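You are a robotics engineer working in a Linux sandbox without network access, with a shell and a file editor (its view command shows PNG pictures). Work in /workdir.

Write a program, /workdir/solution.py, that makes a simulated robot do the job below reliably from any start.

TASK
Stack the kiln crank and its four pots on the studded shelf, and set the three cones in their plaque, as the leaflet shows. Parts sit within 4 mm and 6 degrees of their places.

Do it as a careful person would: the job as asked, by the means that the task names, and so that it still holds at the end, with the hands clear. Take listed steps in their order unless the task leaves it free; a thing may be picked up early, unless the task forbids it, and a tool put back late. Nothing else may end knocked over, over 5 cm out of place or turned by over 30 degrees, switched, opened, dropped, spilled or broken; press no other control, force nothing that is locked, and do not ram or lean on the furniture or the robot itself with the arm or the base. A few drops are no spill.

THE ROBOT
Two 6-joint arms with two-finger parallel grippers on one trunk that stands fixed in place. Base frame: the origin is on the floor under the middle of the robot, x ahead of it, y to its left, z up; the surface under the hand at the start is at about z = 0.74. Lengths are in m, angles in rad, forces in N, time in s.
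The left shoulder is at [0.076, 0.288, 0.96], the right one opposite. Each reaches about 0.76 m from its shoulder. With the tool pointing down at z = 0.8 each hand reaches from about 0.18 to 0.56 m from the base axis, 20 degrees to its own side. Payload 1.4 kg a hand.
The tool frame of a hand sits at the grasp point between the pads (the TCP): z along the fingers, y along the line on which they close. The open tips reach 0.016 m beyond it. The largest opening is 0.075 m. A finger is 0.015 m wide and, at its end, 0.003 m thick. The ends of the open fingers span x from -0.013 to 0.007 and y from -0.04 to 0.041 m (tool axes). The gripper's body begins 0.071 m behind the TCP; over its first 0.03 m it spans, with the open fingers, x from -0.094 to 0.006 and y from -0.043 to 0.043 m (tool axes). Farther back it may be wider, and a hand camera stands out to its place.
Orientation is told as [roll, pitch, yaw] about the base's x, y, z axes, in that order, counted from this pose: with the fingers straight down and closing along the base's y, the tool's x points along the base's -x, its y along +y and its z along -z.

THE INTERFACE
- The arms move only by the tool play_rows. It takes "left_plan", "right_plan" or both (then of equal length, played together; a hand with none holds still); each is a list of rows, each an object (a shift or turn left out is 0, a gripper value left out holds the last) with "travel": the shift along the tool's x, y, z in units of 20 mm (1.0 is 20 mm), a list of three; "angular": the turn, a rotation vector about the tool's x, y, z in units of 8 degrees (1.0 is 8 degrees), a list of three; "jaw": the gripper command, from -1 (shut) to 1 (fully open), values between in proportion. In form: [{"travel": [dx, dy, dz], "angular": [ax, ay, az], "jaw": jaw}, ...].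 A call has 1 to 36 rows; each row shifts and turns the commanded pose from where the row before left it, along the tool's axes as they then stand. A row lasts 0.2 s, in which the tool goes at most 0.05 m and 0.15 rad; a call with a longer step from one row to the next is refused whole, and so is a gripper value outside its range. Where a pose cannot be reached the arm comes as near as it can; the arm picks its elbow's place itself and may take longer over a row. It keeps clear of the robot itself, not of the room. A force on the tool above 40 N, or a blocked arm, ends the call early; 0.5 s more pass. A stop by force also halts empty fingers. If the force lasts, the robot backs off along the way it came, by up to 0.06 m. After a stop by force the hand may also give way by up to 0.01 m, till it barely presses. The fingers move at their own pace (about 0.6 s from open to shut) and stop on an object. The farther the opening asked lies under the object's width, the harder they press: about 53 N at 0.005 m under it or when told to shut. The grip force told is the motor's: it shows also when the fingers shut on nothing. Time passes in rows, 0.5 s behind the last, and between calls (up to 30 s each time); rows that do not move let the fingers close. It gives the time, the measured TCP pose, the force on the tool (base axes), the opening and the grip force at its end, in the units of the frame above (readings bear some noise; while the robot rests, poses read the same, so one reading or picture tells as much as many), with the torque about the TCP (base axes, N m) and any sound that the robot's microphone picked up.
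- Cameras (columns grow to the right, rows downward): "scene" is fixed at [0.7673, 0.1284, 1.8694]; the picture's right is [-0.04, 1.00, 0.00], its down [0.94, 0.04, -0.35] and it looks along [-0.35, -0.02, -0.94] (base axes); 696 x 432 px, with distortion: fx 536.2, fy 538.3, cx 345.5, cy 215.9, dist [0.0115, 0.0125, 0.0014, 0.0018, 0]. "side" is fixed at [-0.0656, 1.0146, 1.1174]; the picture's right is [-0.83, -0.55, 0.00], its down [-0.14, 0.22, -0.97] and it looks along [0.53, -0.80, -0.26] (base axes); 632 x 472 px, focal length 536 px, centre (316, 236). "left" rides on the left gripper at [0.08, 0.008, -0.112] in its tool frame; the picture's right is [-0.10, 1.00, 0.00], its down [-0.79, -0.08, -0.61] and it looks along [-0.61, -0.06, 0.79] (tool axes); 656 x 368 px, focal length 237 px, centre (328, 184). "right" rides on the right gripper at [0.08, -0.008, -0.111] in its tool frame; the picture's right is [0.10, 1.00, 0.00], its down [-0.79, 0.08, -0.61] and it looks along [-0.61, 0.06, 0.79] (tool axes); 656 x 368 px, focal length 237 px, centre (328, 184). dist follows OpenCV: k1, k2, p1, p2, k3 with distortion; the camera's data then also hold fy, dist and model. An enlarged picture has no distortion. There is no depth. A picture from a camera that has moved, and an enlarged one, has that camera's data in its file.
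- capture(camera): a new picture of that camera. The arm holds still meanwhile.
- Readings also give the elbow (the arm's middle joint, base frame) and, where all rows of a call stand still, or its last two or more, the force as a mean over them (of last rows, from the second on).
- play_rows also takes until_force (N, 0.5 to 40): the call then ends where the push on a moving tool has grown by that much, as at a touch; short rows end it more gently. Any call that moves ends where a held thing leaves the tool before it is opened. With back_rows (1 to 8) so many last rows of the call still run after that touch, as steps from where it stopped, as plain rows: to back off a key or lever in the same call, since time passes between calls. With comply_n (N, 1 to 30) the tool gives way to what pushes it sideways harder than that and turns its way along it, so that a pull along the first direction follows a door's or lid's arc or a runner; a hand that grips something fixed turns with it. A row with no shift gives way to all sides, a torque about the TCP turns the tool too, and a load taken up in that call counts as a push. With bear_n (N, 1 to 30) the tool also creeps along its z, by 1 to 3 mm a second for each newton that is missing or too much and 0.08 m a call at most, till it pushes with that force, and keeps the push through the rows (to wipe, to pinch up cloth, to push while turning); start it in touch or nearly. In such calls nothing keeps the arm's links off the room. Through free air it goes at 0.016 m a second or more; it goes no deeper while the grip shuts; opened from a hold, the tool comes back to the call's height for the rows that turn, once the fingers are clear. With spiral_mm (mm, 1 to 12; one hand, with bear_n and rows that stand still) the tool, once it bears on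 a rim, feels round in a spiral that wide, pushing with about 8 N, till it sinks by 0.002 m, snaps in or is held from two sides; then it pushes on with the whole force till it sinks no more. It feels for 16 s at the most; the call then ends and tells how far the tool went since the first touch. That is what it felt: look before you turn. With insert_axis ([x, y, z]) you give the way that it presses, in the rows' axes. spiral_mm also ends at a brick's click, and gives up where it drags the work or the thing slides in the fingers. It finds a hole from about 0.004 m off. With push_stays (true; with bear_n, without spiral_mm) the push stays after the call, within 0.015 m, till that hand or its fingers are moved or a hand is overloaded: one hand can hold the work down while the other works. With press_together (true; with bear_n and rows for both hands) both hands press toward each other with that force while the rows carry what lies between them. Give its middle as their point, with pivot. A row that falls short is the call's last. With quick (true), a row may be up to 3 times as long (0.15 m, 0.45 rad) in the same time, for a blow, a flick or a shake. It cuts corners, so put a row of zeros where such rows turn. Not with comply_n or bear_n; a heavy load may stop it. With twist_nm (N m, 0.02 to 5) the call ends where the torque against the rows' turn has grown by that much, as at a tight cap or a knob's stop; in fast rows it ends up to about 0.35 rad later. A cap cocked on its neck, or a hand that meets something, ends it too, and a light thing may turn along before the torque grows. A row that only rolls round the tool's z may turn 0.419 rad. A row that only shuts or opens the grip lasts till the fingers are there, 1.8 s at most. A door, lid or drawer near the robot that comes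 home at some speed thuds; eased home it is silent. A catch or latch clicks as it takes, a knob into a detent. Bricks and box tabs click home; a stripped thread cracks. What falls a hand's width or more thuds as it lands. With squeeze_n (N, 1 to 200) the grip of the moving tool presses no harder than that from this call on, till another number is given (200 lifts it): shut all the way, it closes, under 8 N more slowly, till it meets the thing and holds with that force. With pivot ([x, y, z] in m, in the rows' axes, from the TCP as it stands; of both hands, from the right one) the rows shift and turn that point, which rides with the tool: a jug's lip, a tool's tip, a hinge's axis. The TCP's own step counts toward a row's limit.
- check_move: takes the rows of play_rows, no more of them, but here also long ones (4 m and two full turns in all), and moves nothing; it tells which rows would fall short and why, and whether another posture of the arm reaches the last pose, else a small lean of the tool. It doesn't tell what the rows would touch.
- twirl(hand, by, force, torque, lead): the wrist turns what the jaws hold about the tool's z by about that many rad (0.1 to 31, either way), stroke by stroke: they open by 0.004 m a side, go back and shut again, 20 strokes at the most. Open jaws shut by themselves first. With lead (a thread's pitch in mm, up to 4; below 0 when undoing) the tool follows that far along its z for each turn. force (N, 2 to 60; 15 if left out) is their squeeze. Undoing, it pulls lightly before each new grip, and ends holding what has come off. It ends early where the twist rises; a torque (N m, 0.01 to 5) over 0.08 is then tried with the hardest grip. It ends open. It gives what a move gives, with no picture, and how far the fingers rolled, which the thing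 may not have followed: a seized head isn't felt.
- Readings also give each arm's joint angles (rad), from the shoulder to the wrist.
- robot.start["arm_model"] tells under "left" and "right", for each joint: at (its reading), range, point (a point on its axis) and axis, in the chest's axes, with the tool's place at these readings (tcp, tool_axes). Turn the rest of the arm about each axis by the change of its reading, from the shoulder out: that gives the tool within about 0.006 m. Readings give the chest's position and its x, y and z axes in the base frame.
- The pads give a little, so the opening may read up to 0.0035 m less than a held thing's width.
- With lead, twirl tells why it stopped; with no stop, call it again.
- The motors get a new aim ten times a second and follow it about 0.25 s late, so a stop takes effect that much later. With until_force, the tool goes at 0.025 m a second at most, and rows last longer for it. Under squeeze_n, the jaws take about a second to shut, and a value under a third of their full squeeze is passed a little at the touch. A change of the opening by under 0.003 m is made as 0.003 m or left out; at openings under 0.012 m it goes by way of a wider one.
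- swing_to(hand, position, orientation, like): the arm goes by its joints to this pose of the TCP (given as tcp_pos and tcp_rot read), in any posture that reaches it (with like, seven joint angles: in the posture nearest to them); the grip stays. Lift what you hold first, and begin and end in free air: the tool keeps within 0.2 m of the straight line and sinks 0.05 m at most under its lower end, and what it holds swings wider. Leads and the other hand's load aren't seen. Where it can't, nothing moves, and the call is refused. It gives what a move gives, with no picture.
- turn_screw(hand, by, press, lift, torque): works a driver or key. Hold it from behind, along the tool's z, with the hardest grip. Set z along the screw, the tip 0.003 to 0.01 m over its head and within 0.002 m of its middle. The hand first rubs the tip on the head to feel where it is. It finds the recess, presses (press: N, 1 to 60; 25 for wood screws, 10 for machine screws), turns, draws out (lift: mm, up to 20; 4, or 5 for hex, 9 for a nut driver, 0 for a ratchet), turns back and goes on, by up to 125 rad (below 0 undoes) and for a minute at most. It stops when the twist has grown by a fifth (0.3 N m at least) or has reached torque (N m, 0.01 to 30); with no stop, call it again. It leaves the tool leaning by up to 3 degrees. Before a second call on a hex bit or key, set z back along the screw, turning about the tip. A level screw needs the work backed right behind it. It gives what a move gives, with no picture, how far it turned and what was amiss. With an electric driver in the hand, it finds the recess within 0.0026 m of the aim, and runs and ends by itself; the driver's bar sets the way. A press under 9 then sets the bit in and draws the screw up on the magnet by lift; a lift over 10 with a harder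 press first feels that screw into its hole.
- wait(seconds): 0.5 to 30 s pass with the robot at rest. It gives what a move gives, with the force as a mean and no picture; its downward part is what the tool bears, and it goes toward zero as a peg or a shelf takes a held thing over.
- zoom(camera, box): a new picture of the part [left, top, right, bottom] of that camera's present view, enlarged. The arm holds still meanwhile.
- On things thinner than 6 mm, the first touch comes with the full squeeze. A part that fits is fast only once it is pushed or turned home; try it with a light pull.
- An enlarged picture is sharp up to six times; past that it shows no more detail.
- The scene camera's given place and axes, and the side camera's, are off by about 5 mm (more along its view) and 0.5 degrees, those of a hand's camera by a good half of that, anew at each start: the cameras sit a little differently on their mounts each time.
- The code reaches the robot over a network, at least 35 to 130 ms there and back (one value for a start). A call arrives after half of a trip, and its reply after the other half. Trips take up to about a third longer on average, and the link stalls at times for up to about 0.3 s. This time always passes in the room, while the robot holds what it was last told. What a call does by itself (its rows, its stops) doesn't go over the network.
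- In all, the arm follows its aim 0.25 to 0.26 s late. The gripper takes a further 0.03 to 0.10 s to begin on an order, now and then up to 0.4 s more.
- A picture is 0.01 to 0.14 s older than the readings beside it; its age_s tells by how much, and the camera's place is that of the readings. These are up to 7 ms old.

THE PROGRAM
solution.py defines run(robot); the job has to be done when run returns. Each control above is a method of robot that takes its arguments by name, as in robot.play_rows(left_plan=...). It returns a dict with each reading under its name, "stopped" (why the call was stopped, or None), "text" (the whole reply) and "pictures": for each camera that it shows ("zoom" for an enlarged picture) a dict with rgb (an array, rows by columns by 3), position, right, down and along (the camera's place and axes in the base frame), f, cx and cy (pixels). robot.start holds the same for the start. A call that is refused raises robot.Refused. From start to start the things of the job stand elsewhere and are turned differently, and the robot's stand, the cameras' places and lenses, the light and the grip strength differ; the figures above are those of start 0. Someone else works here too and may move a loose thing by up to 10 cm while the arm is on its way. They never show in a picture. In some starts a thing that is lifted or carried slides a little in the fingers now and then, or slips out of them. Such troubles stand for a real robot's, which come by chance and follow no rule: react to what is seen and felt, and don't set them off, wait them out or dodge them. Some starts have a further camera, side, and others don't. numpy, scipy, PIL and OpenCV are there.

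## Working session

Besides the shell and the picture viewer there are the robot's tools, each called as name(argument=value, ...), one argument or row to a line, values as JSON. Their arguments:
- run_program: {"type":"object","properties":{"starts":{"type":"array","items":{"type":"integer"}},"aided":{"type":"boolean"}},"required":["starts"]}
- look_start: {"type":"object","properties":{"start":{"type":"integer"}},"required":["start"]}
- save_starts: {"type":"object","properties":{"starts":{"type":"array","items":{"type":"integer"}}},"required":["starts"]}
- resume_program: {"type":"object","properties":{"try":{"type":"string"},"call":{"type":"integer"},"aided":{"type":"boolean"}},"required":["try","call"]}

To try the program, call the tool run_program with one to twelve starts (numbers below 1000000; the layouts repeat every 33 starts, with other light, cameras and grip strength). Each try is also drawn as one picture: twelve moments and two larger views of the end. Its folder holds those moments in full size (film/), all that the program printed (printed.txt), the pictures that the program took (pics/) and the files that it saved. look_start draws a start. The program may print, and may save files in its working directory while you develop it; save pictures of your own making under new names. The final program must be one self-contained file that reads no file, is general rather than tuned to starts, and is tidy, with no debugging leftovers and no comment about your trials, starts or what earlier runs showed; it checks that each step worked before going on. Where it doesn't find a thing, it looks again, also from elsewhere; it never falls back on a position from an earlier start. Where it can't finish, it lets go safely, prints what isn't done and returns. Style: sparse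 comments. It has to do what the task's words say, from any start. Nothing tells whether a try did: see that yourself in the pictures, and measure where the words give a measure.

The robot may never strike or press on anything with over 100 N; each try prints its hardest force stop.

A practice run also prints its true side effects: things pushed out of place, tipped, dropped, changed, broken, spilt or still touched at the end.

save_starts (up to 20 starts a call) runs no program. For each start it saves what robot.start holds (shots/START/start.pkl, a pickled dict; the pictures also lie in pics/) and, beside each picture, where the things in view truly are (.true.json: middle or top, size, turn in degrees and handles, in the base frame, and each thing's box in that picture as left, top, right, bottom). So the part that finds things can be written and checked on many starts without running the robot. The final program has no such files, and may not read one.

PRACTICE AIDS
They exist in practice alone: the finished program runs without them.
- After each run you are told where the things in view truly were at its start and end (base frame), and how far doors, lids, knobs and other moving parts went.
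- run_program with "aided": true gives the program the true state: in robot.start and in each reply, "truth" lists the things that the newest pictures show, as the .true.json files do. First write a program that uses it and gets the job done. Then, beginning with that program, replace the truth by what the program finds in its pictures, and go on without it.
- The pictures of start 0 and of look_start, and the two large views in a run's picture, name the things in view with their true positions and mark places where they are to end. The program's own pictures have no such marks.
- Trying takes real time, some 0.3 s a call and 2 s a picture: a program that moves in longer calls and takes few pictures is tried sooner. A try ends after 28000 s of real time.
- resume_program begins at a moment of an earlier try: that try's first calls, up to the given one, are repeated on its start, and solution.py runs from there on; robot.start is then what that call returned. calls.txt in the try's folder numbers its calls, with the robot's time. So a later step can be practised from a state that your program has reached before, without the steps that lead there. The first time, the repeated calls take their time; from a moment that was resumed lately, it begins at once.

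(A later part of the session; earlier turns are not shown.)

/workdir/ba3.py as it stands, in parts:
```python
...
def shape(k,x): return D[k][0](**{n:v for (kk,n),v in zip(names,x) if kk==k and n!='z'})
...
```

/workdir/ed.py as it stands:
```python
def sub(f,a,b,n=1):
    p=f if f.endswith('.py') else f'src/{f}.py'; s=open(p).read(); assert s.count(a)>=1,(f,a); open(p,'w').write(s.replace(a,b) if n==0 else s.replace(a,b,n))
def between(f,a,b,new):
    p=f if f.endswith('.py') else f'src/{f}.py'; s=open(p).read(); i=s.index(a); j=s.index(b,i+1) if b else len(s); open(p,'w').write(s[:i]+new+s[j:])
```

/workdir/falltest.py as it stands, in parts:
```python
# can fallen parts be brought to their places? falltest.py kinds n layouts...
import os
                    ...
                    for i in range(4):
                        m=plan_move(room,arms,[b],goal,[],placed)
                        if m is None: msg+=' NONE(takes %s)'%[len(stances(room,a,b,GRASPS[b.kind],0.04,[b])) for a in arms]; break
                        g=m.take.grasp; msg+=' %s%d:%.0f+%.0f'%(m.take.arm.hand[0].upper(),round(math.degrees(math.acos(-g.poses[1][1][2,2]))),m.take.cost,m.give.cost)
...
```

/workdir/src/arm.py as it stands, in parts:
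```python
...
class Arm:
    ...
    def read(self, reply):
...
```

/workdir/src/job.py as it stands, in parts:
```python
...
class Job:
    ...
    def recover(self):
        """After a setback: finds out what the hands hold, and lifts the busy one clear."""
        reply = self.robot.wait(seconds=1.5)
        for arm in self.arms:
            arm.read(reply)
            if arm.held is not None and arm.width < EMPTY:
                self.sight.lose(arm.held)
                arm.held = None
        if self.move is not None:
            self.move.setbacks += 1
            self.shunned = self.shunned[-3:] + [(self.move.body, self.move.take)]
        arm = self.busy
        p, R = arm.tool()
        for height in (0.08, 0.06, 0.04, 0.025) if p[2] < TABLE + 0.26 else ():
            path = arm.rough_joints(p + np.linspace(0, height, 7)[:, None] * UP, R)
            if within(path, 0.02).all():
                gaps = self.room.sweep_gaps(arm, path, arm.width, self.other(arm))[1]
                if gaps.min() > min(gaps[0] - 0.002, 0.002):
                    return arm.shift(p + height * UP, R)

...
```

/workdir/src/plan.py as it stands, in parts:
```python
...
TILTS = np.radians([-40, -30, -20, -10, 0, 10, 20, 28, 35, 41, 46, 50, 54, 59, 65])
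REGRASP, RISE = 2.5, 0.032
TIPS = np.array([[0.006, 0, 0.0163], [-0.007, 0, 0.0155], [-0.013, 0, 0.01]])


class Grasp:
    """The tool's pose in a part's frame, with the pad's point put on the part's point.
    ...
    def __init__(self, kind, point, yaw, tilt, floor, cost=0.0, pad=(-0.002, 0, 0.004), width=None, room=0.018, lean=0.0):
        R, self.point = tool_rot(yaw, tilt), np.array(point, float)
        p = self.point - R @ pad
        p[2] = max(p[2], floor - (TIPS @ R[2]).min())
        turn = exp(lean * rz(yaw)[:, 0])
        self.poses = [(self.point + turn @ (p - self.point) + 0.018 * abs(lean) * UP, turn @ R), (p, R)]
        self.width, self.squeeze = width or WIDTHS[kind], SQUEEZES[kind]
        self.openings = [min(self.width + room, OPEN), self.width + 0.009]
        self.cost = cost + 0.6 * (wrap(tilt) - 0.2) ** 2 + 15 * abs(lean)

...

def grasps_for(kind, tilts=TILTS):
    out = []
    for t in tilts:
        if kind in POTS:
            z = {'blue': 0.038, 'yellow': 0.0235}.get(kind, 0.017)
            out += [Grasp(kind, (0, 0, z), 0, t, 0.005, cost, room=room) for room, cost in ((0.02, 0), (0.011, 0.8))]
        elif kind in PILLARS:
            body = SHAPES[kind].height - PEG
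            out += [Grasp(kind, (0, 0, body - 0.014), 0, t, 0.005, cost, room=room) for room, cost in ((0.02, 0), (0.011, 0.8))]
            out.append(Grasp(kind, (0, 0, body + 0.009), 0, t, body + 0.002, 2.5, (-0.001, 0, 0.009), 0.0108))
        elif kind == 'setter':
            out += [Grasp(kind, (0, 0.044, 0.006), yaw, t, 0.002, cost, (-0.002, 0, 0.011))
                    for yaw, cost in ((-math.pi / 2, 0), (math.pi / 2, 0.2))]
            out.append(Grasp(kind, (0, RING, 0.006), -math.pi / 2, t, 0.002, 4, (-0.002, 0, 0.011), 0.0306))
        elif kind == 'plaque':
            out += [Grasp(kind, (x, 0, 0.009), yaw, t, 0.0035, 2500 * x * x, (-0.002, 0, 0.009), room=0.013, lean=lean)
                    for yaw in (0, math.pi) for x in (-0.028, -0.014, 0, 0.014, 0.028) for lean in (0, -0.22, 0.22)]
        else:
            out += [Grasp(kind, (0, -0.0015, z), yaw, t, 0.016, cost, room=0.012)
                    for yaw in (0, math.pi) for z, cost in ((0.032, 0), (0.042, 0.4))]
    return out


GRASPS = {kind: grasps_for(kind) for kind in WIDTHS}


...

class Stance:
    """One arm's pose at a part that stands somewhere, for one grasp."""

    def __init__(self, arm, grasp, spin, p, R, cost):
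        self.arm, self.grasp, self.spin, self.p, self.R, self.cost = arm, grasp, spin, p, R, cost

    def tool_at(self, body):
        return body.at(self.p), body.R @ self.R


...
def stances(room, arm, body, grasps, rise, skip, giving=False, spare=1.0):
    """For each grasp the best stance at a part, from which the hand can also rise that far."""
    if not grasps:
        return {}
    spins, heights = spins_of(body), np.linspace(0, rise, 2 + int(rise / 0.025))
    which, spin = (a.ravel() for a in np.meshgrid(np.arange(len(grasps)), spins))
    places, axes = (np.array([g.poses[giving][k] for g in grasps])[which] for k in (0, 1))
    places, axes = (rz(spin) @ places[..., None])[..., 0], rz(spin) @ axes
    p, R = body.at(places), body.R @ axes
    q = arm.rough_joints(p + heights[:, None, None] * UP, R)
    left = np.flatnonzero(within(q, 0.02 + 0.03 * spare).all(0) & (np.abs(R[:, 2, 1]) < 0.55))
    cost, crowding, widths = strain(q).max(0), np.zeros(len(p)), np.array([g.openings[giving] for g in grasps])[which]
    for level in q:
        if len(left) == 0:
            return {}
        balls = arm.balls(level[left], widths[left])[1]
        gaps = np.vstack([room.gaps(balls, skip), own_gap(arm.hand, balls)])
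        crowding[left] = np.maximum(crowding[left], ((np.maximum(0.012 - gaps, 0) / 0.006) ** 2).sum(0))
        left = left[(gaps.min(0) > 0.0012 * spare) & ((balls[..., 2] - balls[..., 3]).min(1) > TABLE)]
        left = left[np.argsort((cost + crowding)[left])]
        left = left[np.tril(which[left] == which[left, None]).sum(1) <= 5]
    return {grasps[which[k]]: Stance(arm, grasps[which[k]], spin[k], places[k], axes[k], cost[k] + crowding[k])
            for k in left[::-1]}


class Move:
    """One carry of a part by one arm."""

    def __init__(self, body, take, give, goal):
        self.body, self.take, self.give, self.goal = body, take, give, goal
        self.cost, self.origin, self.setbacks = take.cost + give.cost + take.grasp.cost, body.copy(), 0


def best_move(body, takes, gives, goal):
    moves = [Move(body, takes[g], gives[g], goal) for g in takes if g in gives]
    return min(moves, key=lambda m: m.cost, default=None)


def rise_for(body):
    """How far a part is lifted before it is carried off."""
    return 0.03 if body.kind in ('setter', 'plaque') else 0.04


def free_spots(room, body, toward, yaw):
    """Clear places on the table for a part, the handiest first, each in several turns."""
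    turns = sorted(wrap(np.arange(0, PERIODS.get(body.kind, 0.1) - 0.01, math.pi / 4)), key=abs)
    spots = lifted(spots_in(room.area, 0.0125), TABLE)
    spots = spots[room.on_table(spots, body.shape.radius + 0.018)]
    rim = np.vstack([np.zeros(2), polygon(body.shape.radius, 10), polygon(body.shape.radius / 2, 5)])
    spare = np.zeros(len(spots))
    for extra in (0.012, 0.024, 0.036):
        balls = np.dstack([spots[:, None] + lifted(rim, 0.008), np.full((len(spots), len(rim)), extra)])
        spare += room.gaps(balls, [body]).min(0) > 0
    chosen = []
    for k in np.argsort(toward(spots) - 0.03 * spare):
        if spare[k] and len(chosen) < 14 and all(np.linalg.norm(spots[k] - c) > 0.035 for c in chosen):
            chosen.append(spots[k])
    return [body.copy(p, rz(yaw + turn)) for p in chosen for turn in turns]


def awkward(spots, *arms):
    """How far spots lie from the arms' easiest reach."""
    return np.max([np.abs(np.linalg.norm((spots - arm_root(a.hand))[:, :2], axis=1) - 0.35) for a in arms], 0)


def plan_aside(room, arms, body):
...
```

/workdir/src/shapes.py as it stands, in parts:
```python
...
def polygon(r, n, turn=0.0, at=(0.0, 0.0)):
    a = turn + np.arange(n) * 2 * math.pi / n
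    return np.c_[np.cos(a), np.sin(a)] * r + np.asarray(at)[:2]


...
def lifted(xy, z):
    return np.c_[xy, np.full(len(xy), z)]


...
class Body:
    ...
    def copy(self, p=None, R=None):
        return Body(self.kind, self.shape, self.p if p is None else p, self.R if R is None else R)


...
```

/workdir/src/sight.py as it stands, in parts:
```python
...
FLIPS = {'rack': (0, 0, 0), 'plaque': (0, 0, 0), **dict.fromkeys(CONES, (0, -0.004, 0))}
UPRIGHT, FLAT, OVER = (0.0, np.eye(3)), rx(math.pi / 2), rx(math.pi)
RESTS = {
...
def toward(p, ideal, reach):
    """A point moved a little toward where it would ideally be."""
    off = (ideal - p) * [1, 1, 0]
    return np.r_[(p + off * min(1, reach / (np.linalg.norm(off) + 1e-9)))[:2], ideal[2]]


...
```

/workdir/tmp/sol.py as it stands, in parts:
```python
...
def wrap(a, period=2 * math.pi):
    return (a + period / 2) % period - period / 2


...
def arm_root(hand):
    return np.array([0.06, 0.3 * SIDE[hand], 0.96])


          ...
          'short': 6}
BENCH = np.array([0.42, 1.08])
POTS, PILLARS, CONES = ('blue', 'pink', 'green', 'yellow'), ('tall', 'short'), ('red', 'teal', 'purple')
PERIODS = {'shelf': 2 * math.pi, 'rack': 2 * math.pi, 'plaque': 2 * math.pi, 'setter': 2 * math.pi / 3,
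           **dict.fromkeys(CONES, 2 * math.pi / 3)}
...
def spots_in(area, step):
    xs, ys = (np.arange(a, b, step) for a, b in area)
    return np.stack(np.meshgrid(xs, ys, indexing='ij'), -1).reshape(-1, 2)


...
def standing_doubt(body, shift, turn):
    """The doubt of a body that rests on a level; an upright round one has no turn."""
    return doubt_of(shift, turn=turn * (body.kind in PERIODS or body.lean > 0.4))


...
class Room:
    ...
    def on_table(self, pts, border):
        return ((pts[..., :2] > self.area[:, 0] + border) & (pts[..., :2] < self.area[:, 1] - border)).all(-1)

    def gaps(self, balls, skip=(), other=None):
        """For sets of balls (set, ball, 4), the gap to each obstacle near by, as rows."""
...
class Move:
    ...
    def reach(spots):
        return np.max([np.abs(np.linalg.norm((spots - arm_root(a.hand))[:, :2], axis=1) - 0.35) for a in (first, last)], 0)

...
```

```bash
cd /workdir && cat > t.py <<'E'
from ed import *
# grasps and plans for fallen parts
sub('plan','''        self.cost = cost + 0.6 * (wrap(tilt) - 0.2) ** 2 + 15 * abs(lean)''','''        self.cost = cost + 0.6 * min((tilt - 0.2) ** 2, 1) + 15 * abs(lean)''')
sub('plan','''GRASPS = {kind: grasps_for(kind) for kind in WIDTHS}
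''','''def fallen_grasps_for(kind):
    """Grasps from all sides for a round part, near the fingers' ends."""
    height = SHAPES[kind].height - PEG * (kind in PILLARS)
    levels = {'tall': (0.03, 0.056), 'short': (0.018, 0.029), 'blue': (0.02, 0.038), 'yellow': (0.0235,)}.get(kind, (height / 2,))
    tilts = np.radians([30, 38, 45, 52, 59, 66, 78, 90, 102, 114, 122, 130, 138, 146, 160, 175])
    return [Grasp(kind, (0, 0, z), 0, side * t, -1, cost, (-0.001, 0, 0.0095), room=room) for z in levels for t in tilts
            for side in (1, -1) for room, cost in ((0.02, 0), (0.011, 0.8))]


GRASPS = {kind: grasps_for(kind) for kind in WIDTHS}
FALLEN_GRASPS = {kind: fallen_grasps_for(kind) for kind in POTS + PILLARS}
''')
sub('plan','def grasps_for(kind, tilts=TILTS):','def grasps_for(kind):')
sub('plan','for t in tilts:\n        if kind in POTS','for t in TILTS:\n        if kind in POTS')
between('plan','class Stance:','    def tool_at','''class Stance:
    """One arm's pose at a part that stands somewhere, for one grasp."""

    def __init__(self, arm, body, grasp, spin, p, R, cost):
        self.arm, self.body, self.grasp, self.spin, self.p, self.R, self.cost = arm, body, grasp, spin, p, R, cost

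''')
sub('plan','Stance(arm, grasps[which[k]], spin[k]','Stance(arm, body, grasps[which[k]], spin[k]')
between('plan','class Move:',None,'''class Move:
    """One carry of a part by one arm."""

    def __init__(self, take, give):
        self.body, self.take, self.give, self.goal = take.body, take, give, give.body
        self.cost, self.origin, self.setbacks = take.cost + give.cost + take.grasp.cost, take.body.copy(), 0


def cheapest(options):
    return min(filter(None, options), key=lambda o: o.cost, default=None)


def best_move(takes, gives):
    return cheapest(Move(takes[g], gives[g]) for g in takes if g in gives)


def rise_for(body):
    """How far a part is lifted before it is carried off."""
    return 0.03 if body.kind in ('setter', 'plaque') else 0.04


def free_spots(room, body, toward, R):
    """Clear places on the table for a part that is turned like this, the handiest first, each in several turns."""
    corners = body.shape.corners @ R.T
    middle = body.shape.height / 2 * R[:, 2] * [1, 1, 0] + corners[:, 2].min() * UP
    radius = np.hypot(*(corners - middle)[:, :2].T).max()
    period = PERIODS.get(body.kind, 0.1) if R[2, 2] > 0.9 else 2 * math.pi
    turns = sorted(wrap(np.arange(0, period - 0.01, math.pi / 4)), key=abs)
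    spots = lifted(spots_in(room.area, 0.0125), TABLE)
    spots = spots[room.on_table(spots, radius + 0.018)]
    rim = np.vstack([np.zeros(2), polygon(radius, 10), polygon(radius / 2, 5)])
    spare = np.zeros(len(spots))
    for extra in (0.012, 0.024, 0.036):
        balls = np.dstack([spots[:, None] + lifted(rim, 0.008), np.full((len(spots), len(rim)), extra)])
        spare += room.gaps(balls, [body]).min(0) > 0
    chosen = []
    for k in np.argsort(toward(spots) - 0.03 * spare):
        if spare[k] and len(chosen) < 14 and all(np.linalg.norm(spots[k] - c) > 0.035 for c in chosen):
            chosen.append(spots[k])
    return [body.copy(p - rz(turn) @ middle, rz(turn) @ R) for p in chosen for turn in turns]


def awkward(*arms, reach=0.35):
    """A measure of how far spots lie from the arms' easiest reach."""
    return lambda spots: np.max([np.abs(cdist(spots[:, :2], [arm_root(a.hand)[:2]])[:, 0] - reach) for a in arms], 0)


def plan_aside(room, arms, body):
    """The next carry that brings a part to stand on the table; a fallen one may first be laid down another way."""
    fallen = body.lean > FALLEN
    grasps, ends = (FALLEN_GRASPS if fallen else GRASPS).get(body.kind), {arm: {} for arm in arms}
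    takes = {arm: stances(room, arm, body, grasps, rise_for(body), [body]) for arm in arms}
    if not any(takes.values()):
        return None
    for arm in arms:
        for spot in free_spots(room, body, awkward(arm, reach=0.4), np.eye(3)):
            for grasp, give in stances(room, arm, spot, grasps if fallen else list(takes[arm]), 0.04, [body], True).items():
                ends[arm][grasp] = cheapest([ends[arm].get(grasp), give])
    best = cheapest(best_move(takes[arm], ends[arm]) for arm in arms)
    total = best.cost if best else np.inf
    for arm in (a for a in arms if fallen and takes[a]):
        for spot in free_spots(room, body, awkward(arm), FLAT):
            if total < 2 * REGRASP + 2:
                return best
            put = best_move(takes[arm], stances(room, arm, spot, list(takes[arm]), 0.04, [body], True))
            again = put and cheapest(best_move(stances(room, a, spot, list(ends[a]), 0.04, [body]), ends[a]) for a in arms)
            if again and put.cost + again.cost + 2 * REGRASP < total:
                best, total = put, put.cost + again.cost + 2 * REGRASP
    return best


def plan_move(room, arms, bodies, goal, shunned, placed):
    """The next carry that brings one of these like parts to a goal: straight there, or to a spot on the table."""
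    kind = bodies[0].kind
    there = [b for b in bodies if np.linalg.norm(b.p - goal.p) < 0.03]
    gives = {a: stances(room, a, goal, GRASPS[kind], RISE, there, True) for a in arms}
    takes = {(b, a): stances(room, a, b, GRASPS[kind], rise_for(b), [b]) for b in there or bodies for a in arms}
    for (b, a), take in takes.items():
        for grasp, stance in take.items():
            stance.cost += sum(0.7 * (b is s.body) + 0.5 * (a is s.arm) + 1.5 * (grasp is s.grasp) for s in shunned)
    best = cheapest(best_move(take, gives[a]) for (_, a), take in takes.items())
    ends = {a: min(s.cost + s.grasp.cost for s in give.values()) for a, give in gives.items() if give}
    starts = {key: min(s.cost + s.grasp.cost for s in take.values()) for key, take in takes.items() if take}
    if not ends or not starts:
        return best
    last = min(ends, key=ends.get)
    body, first = min(starts, key=lambda key: starts[key] + 0.3 * (key[1] is not last))
    toll = REGRASP * (1 + placed.count(body))
    least, total = starts[body, first] + ends[last] + toll, best.cost if best else np.inf
    for spot in free_spots(room, body, awkward(first, last), rz(body.yaw)) if least < total else ():
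        again = best_move(stances(room, last, spot, list(gives[last]), 0.04, [body]), gives[last])
        if again and starts[body, first] + again.cost + toll < total:
            take = takes[body, first]
            put = best_move(take, stances(room, first, spot, list(take), 0.04, [body], True))
            if put and put.cost + again.cost + toll < total:
                best, total = put, put.cost + again.cost + toll
        if total < least + 1.0:
            break
    return best
''')
sub('plan','REGRASP, RISE = 2.5, 0.032\n','REGRASP, RISE = 2.5, 0.032\nFLAT, OVER = rx(math.pi / 2), rx(math.pi)\n')
sub('sight','UPRIGHT, FLAT, OVER = (0.0, np.eye(3)), rx(math.pi / 2), rx(math.pi)','UPRIGHT = (0.0, np.eye(3))')
sub('find','BENCH = np.array([0.42, 1.08])\n','BENCH = np.array([0.42, 1.08])\nFALLEN = 0.4\n')
sub('find','body.lean > 0.4))','FALLEN < body.lean < 2.7))')
sub('job','[(self.move.body, self.move.take)]','[self.move.take]')
s=open('falltest.py').read()
s=s.replace("m=plan_move(room,arms,[b],goal,[],placed)","t0=time.time(); m=plan_aside(room,arms,b) if b.lean>0.4 and b.kind in FALLEN_GRASPS else plan_move(room,arms,[b],goal,[],placed); msg+=' (%.0fs)'%(time.time()-t0)").replace("GRASPS[b.kind],0.04","FALLEN_GRASPS.get(b.kind,GRASPS[b.kind]),0.04")
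open('falltest.py','w').write(s)
E
python t.py; time V=1 python falltest.py tall,short,pink,blue 2 0 1 2>&1 | tail -70
```

```text
0 blue 1 at [ 538. -158.] yaw 62: (6s) R114:0+0 (2s) L59:0+0 (0s) L28:0+0
0 blue 1 at [ 526. -118.] yaw 144: (0s) NONE(takes [0, 0])
0 blue 2 at [ 654. -124.] yaw 75: (2s) R122:2+1 (2s) R45:1+1 (0s) R54:0+0
0 blue 2 at [493. -14.] yaw 5: (2s) L122:0+0 (2s) L52:1+0 (0s) L28:0+0
0 tall 1 at [673. -83.] yaw 173: (2s) R38:3+0 (0s) L65:1+0
0 tall 1 at [ 643. -203.] yaw -86: (0s) NONE(takes [0, 0])
0 pink 1 at [597.   1.] yaw 162: (1s) L38:1+0 (0s) L28:0+1
0 pink 1 at [528. -17.] yaw -29: (1s) L122:0+0 (1s) L52:0+0 (0s) L28:0+1
0 pink 2 at [524. -51.] yaw 115: (1s) L130:0+0 (1s) L45:1+0 (0s) L28:0+1
0 pink 2 at [568. -51.] yaw 126: (1s) L130:0+0 (1s) L45:1+0 (0s) L28:0+1
0 short 1 at [402.  54.] yaw -161: (2s) R38:0+0 (0s) L41:0+0
0 short 1 at [405. 178.] yaw -121: (6s) L90:1+0 (2s) L38:0+0 (0s) L41:0+0
0 short 1 at [316.  98.] yaw 81: (2s) L38:1+0 (0s) L35:0+0
0 short 1 at [420.  99.] yaw -179: (1s) L38:0+0 (0s) L35:0+0
1 blue 1 at [539. -63.] yaw 19: (6s) R130:1+0 (2s) R52:0+0 (0s) L20:0+0
1 blue 1 at [ 452. -112.] yaw -147: (2s) R52:0+1 (0s) R41:0+0
1 blue 2 at [529. -99.] yaw -21: (6s) L130:0+0 (2s) L45:0+0 (0s) L20:0+0
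1 blue 2 at [ 466. -291.] yaw 79: (3s) R146:1+1 (2s) L45:0+0 (0s) L20:0+0
1 tall 1 at [ 571. -137.] yaw 122: (4s) R66:10+0 (2s) R38:0+0 (0s) L41:0+0
1 tall 1 at [420. -64.] yaw 170: (2s) R45:1+0 (0s) L41:0+0
1 pink 1 at [ 500. -163.] yaw 161: (1s) L38:1+0 (0s) L20:0+1
1 pink 1 at [ 539. -251.] yaw 74: (2s) R102:1+0 (1s) R38:0+0 (0s) R41:0+1
1 pink 2 at [ 481. -195.] yaw 23: (2s) L130:0+0 (1s) R30:0+0 (0s) R41:0+1
1 pink 2 at [ 515. -125.] yaw -165: (4s) L130:1+0 (1s) R30:0+0 (0s) R41:0+1
1 short 1 at [429. -95.] yaw -94: (3s) R66:0+0 (2s) R45:0+0 (0s) L35:0+0
1 short 1 at [ 472. -153.] yaw 12: (2s) R114:0+0 (2s) R59:0+0 (0s) L35:0+0
1 short 1 at [ 394. -100.] yaw 112: (2s) L45:0+0 (0s) L28:0+0
1 short 1 at [ 556. -152.] yaw 173: (2s) R38:0+0 (0s) R35:0+0
('blue', 1) 3 4
('blue', 2) 4 4
('tall', 1) 3 4
('pink', 1) 4 4
('pink', 2) 4 4
('short', 1) 8 8
real	1m35.223s
user	1m48.253s
sys	0m0.911s
```

```bash
cd /workdir && ls && wc -l src/* && cat src/job.py
```

```text
__pycache__
acc.py
ba.py
ba2.py
ba3.py
bak
build.py
cal1.py
cal2.py
cal3.py
cal4.py
cal5.py
calls.py
col.py
col2.py
col3.py
cone1.py
crop.py
dbg1.py
det1.py
dev.py
devlib.py
drift.py
ed.py
ex.sh
exp1.py
exp2.py
exp3.py
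exp4.py
exp5.py
falltest.py
fing.py
fing2.py
fit8.py
fit8b.py
furn.py
furn2.py
furn3.py
furn4.py
grip0.py
inhand.py
inhand2.py
keep.py
lag1.py
lag2.py
lag3.py
lay.py
mapdraw.py
maps.py
meas0.py
mk.sh
montage.py
mos.py
moves.py
numfit.py
offline1.py
ortho0.py
out.txt
over.py
pics
pics.py
plantest.py
plantest2.py
potmove.py
prior.py
rattle.py
rel.py
runs
sagdata.py
sagfit.py
sagfit2.py
sagfit3.py
sagfit4.py
shots
sm.sh
solution.py
src
start0
state.py
stitch.py
surv.py
t.py
tmp
truth.py
viz.py
y1.py
y2.py
      0 src/__pycache__
    294 src/arm.py
    141 src/find.py
    461 src/job.py
    117 src/kin.py
    215 src/plan.py
    124 src/room.py
    302 src/shapes.py
    298 src/sight.py
    321 src/vision.py
   2273 totalwc: src/__pycache__: Is a directory
```

```bash
cd /workdir && cat src/plan.py
```

```text
from room import *

WIDTHS = {'blue': 0.0535, 'pink': 0.0555, 'green': 0.0555, 'yellow': 0.0555, 'tall': 0.0246, 'short': 0.0246,
          'setter': 0.022, 'plaque': 0.03, **dict.fromkeys(CONES, 0.0095)}
SQUEEZES = {'setter': 45, 'plaque': 50, **dict.fromkeys(POTS + PILLARS, 30), **dict.fromkeys(CONES, 20)}
TILTS = np.radians([-40, -30, -20, -10, 0, 10, 20, 28, 35, 41, 46, 50, 54, 59, 65])
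REGRASP, RISE = 2.5, 0.032
FLAT, OVER = rx(math.pi / 2), rx(math.pi)
TIPS = np.array([[0.006, 0, 0.0163], [-0.007, 0, 0.0155], [-0.013, 0, 0.01]])


class Grasp:
    """The tool's pose in a part's frame, with the pad's point put on the part's point.

    A hand that leans sideways to take a part rights it between the pads, so it gives it without that lean."""

    def __init__(self, kind, point, yaw, tilt, floor, cost=0.0, pad=(-0.002, 0, 0.004), width=None, room=0.018, lean=0.0):
        R, self.point = tool_rot(yaw, tilt), np.array(point, float)
        p = self.point - R @ pad
        p[2] = max(p[2], floor - (TIPS @ R[2]).min())
        turn = exp(lean * rz(yaw)[:, 0])
        self.poses = [(self.point + turn @ (p - self.point) + 0.018 * abs(lean) * UP, turn @ R), (p, R)]
        self.width, self.squeeze = width or WIDTHS[kind], SQUEEZES[kind]
        self.openings = [min(self.width + room, OPEN), self.width + 0.009]
        self.cost = cost + 0.6 * min((tilt - 0.2) ** 2, 1) + 15 * abs(lean)

    def as_held(self, load):
        """This grasp as the part truly lies in the hand."""
        grasp = copy.copy(self)
        grasp.poses = [(-load[0] @ load[1], load[1].T)] * 2
        return grasp


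def grasps_for(kind):
    out = []
    for t in TILTS:
        if kind in POTS:
            z = {'blue': 0.038, 'yellow': 0.0235}.get(kind, 0.017)
            out += [Grasp(kind, (0, 0, z), 0, t, 0.005, cost, room=room) for room, cost in ((0.02, 0), (0.011, 0.8))]
        elif kind in PILLARS:
            body = SHAPES[kind].height - PEG
            out += [Grasp(kind, (0, 0, body - 0.014), 0, t, 0.005, cost, room=room) for room, cost in ((0.02, 0), (0.011, 0.8))]
            out.append(Grasp(kind, (0, 0, body + 0.009), 0, t, body + 0.002, 2.5, (-0.001, 0, 0.009), 0.0108))
        elif kind == 'setter':
            out += [Grasp(kind, (0, 0.044, 0.006), yaw, t, 0.002, cost, (-0.002, 0, 0.011))
                    for yaw, cost in ((-math.pi / 2, 0), (math.pi / 2, 0.2))]
            out.append(Grasp(kind, (0, RING, 0.006), -math.pi / 2, t, 0.002, 4, (-0.002, 0, 0.011), 0.0306))
        elif kind == 'plaque':
            out += [Grasp(kind, (x, 0, 0.009), yaw, t, 0.0035, 2500 * x * x, (-0.002, 0, 0.009), room=0.013, lean=lean)
                    for yaw in (0, math.pi) for x in (-0.028, -0.014, 0, 0.014, 0.028) for lean in (0, -0.22, 0.22)]
        else:
            out += [Grasp(kind, (0, -0.0015, z), yaw, t, 0.016, cost, room=0.012)
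                    for yaw in (0, math.pi) for z, cost in ((0.032, 0), (0.042, 0.4))]
    return out


def fallen_grasps_for(kind):
    """Grasps from all sides for a round part, near the fingers' ends."""
    height = SHAPES[kind].height - PEG * (kind in PILLARS)
    levels = {'tall': (0.03, 0.056), 'short': (0.018, 0.029), 'blue': (0.02, 0.038), 'yellow': (0.0235,)}.get(kind, (height / 2,))
    tilts = np.radians([30, 38, 45, 52, 59, 66, 78, 90, 102, 114, 122, 130, 138, 146, 160, 175])
    return [Grasp(kind, (0, 0, z), 0, side * t, -1, cost, (-0.001, 0, 0.0095), room=room) for z in levels for t in tilts
            for side in (1, -1) for room, cost in ((0.02, 0), (0.011, 0.8))]


GRASPS = {kind: grasps_for(kind) for kind in WIDTHS}
FALLEN_GRASPS = {kind: fallen_grasps_for(kind) for kind in POTS + PILLARS}


def spins_of(body):
    """Turns about a part's own axis that leave it looking the same."""
    return np.arange(0, 2 * math.pi - 0.01, PERIODS.get(body.kind, math.pi / 12))


class Stance:
    """One arm's pose at a part that stands somewhere, for one grasp."""

    def __init__(self, arm, body, grasp, spin, p, R, cost):
        self.arm, self.body, self.grasp, self.spin, self.p, self.R, self.cost = arm, body, grasp, spin, p, R, cost

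    def tool_at(self, body):
        return body.at(self.p), body.R @ self.R


def strain(q):
    """How awkward postures are."""
    tight = np.maximum(0.3 - np.minimum(q - LOW, HIGH - q), 0) / 0.2
    straight = np.maximum(0.9 - q[..., 2] + BEND, 0) / 0.4
    return (tight ** 2).sum(-1) + straight ** 2 + straight ** 6 + 0.5 * q[..., 4] ** 2 + 0.12 * q[..., 5] ** 2


def stances(room, arm, body, grasps, rise, skip, giving=False, spare=1.0):
    """For each grasp the best stance at a part, from which the hand can also rise that far."""
    if not grasps:
        return {}
    spins, heights = spins_of(body), np.linspace(0, rise, 2 + int(rise / 0.025))
    which, spin = (a.ravel() for a in np.meshgrid(np.arange(len(grasps)), spins))
    places, axes = (np.array([g.poses[giving][k] for g in grasps])[which] for k in (0, 1))
    places, axes = (rz(spin) @ places[..., None])[..., 0], rz(spin) @ axes
    p, R = body.at(places), body.R @ axes
    q = arm.rough_joints(p + heights[:, None, None] * UP, R)
    left = np.flatnonzero(within(q, 0.02 + 0.03 * spare).all(0) & (np.abs(R[:, 2, 1]) < 0.55))
    cost, crowding, widths = strain(q).max(0), np.zeros(len(p)), np.array([g.openings[giving] for g in grasps])[which]
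    for level in q:
        if len(left) == 0:
            return {}
        balls = arm.balls(level[left], widths[left])[1]
        gaps = np.vstack([room.gaps(balls, skip), own_gap(arm.hand, balls)])
        crowding[left] = np.maximum(crowding[left], ((np.maximum(0.012 - gaps, 0) / 0.006) ** 2).sum(0))
        left = left[(gaps.min(0) > 0.0012 * spare) & ((balls[..., 2] - balls[..., 3]).min(1) > TABLE)]
        left = left[np.argsort((cost + crowding)[left])]
        left = left[np.tril(which[left] == which[left, None]).sum(1) <= 5]
    return {grasps[which[k]]: Stance(arm, body, grasps[which[k]], spin[k], places[k], axes[k], cost[k] + crowding[k])
            for k in left[::-1]}


class Move:
    """One carry of a part by one arm."""

    def __init__(self, take, give):
        self.body, self.take, self.give, self.goal = take.body, take, give, give.body
        self.cost, self.origin, self.setbacks = take.cost + give.cost + take.grasp.cost, take.body.copy(), 0


def cheapest(options):
    return min(filter(None, options), key=lambda o: o.cost, default=None)


def best_move(takes, gives):
    return cheapest(Move(takes[g], gives[g]) for g in takes if g in gives)


def rise_for(body):
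    """How far a part is lifted before it is carried off."""
    return 0.03 if body.kind in ('setter', 'plaque') else 0.04


def free_spots(room, body, toward, R):
    """Clear places on the table for a part that is turned like this, the handiest first, each in several turns."""
    corners = body.shape.corners @ R.T
    middle = body.shape.height / 2 * R[:, 2] * [1, 1, 0] + corners[:, 2].min() * UP
    radius = np.hypot(*(corners - middle)[:, :2].T).max()
    period = PERIODS.get(body.kind, 0.1) if R[2, 2] > 0.9 else 2 * math.pi
    turns = sorted(wrap(np.arange(0, period - 0.01, math.pi / 4)), key=abs)
    spots = lifted(spots_in(room.area, 0.0125), TABLE)
    spots = spots[room.on_table(spots, radius + 0.018)]
    rim = np.vstack([np.zeros(2), polygon(radius, 10), polygon(radius / 2, 5)])
    spare = np.zeros(len(spots))
    for extra in (0.012, 0.024, 0.036):
        balls = np.dstack([spots[:, None] + lifted(rim, 0.008), np.full((len(spots), len(rim)), extra)])
        spare += room.gaps(balls, [body]).min(0) > 0
    chosen = []
    for k in np.argsort(toward(spots) - 0.03 * spare):
        if spare[k] and len(chosen) < 14 and all(np.linalg.norm(spots[k] - c) > 0.035 for c in chosen):
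            chosen.append(spots[k])
    return [body.copy(p - rz(turn) @ middle, rz(turn) @ R) for p in chosen for turn in turns]


def awkward(*arms, reach=0.35):
    """A measure of how far spots lie from the arms' easiest reach."""
    return lambda spots: np.max([np.abs(cdist(spots[:, :2], [arm_root(a.hand)[:2]])[:, 0] - reach) for a in arms], 0)


def plan_aside(room, arms, body):
    """The next carry that brings a part to stand on the table; a fallen one may first be laid down another way."""
    fallen = body.lean > FALLEN
    grasps, ends = (FALLEN_GRASPS if fallen else GRASPS).get(body.kind), {arm: {} for arm in arms}
    takes = {arm: stances(room, arm, body, grasps, rise_for(body), [body]) for arm in arms}
    if not any(takes.values()):
        return None
    for arm in arms:
        for spot in free_spots(room, body, awkward(arm, reach=0.4), np.eye(3)):
            for grasp, give in stances(room, arm, spot, grasps if fallen else list(takes[arm]), 0.04, [body], True).items():
                ends[arm][grasp] = cheapest([ends[arm].get(grasp), give])
    best = cheapest(best_move(takes[arm], ends[arm]) for arm in arms)
    total = best.cost if best else np.inf
    for arm in (a for a in arms if fallen and takes[a]):
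        for spot in free_spots(room, body, awkward(arm), FLAT):
            if total < 2 * REGRASP + 2:
                return best
            put = best_move(takes[arm], stances(room, arm, spot, list(takes[arm]), 0.04, [body], True))
            again = put and cheapest(best_move(stances(room, a, spot, list(ends[a]), 0.04, [body]), ends[a]) for a in arms)
            if again and put.cost + again.cost + 2 * REGRASP < total:
                best, total = put, put.cost + again.cost + 2 * REGRASP
    return best


def plan_move(room, arms, bodies, goal, shunned, placed):
    """The next carry that brings one of these like parts to a goal: straight there, or to a spot on the table."""
    kind = bodies[0].kind
    there = [b for b in bodies if np.linalg.norm(b.p - goal.p) < 0.03]
    gives = {a: stances(room, a, goal, GRASPS[kind], RISE, there, True) for a in arms}
    takes = {(b, a): stances(room, a, b, GRASPS[kind], rise_for(b), [b]) for b in there or bodies for a in arms}
    for (b, a), take in takes.items():
        for grasp, stance in take.items():
            stance.cost += sum(0.7 * (b is s.body) + 0.5 * (a is s.arm) + 1.5 * (grasp is s.grasp) for s in shunned)
    best = cheapest(best_move(take, gives[a]) for (_, a), take in takes.items())
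    ends = {a: min(s.cost + s.grasp.cost for s in give.values()) for a, give in gives.items() if give}
    starts = {key: min(s.cost + s.grasp.cost for s in take.values()) for key, take in takes.items() if take}
    if not ends or not starts:
        return best
    last = min(ends, key=ends.get)
    body, first = min(starts, key=lambda key: starts[key] + 0.3 * (key[1] is not last))
    toll = REGRASP * (1 + placed.count(body))
    least, total = starts[body, first] + ends[last] + toll, best.cost if best else np.inf
    for spot in free_spots(room, body, awkward(first, last), rz(body.yaw)) if least < total else ():
        again = best_move(stances(room, last, spot, list(gives[last]), 0.04, [body]), gives[last])
        if again and starts[body, first] + again.cost + toll < total:
            take = takes[body, first]
            put = best_move(take, stances(room, first, spot, list(take), 0.04, [body], True))
            if put and put.cost + again.cost + toll < total:
                best, total = put, put.cost + again.cost + toll
        if total < least + 1.0:
            break
    return best
```

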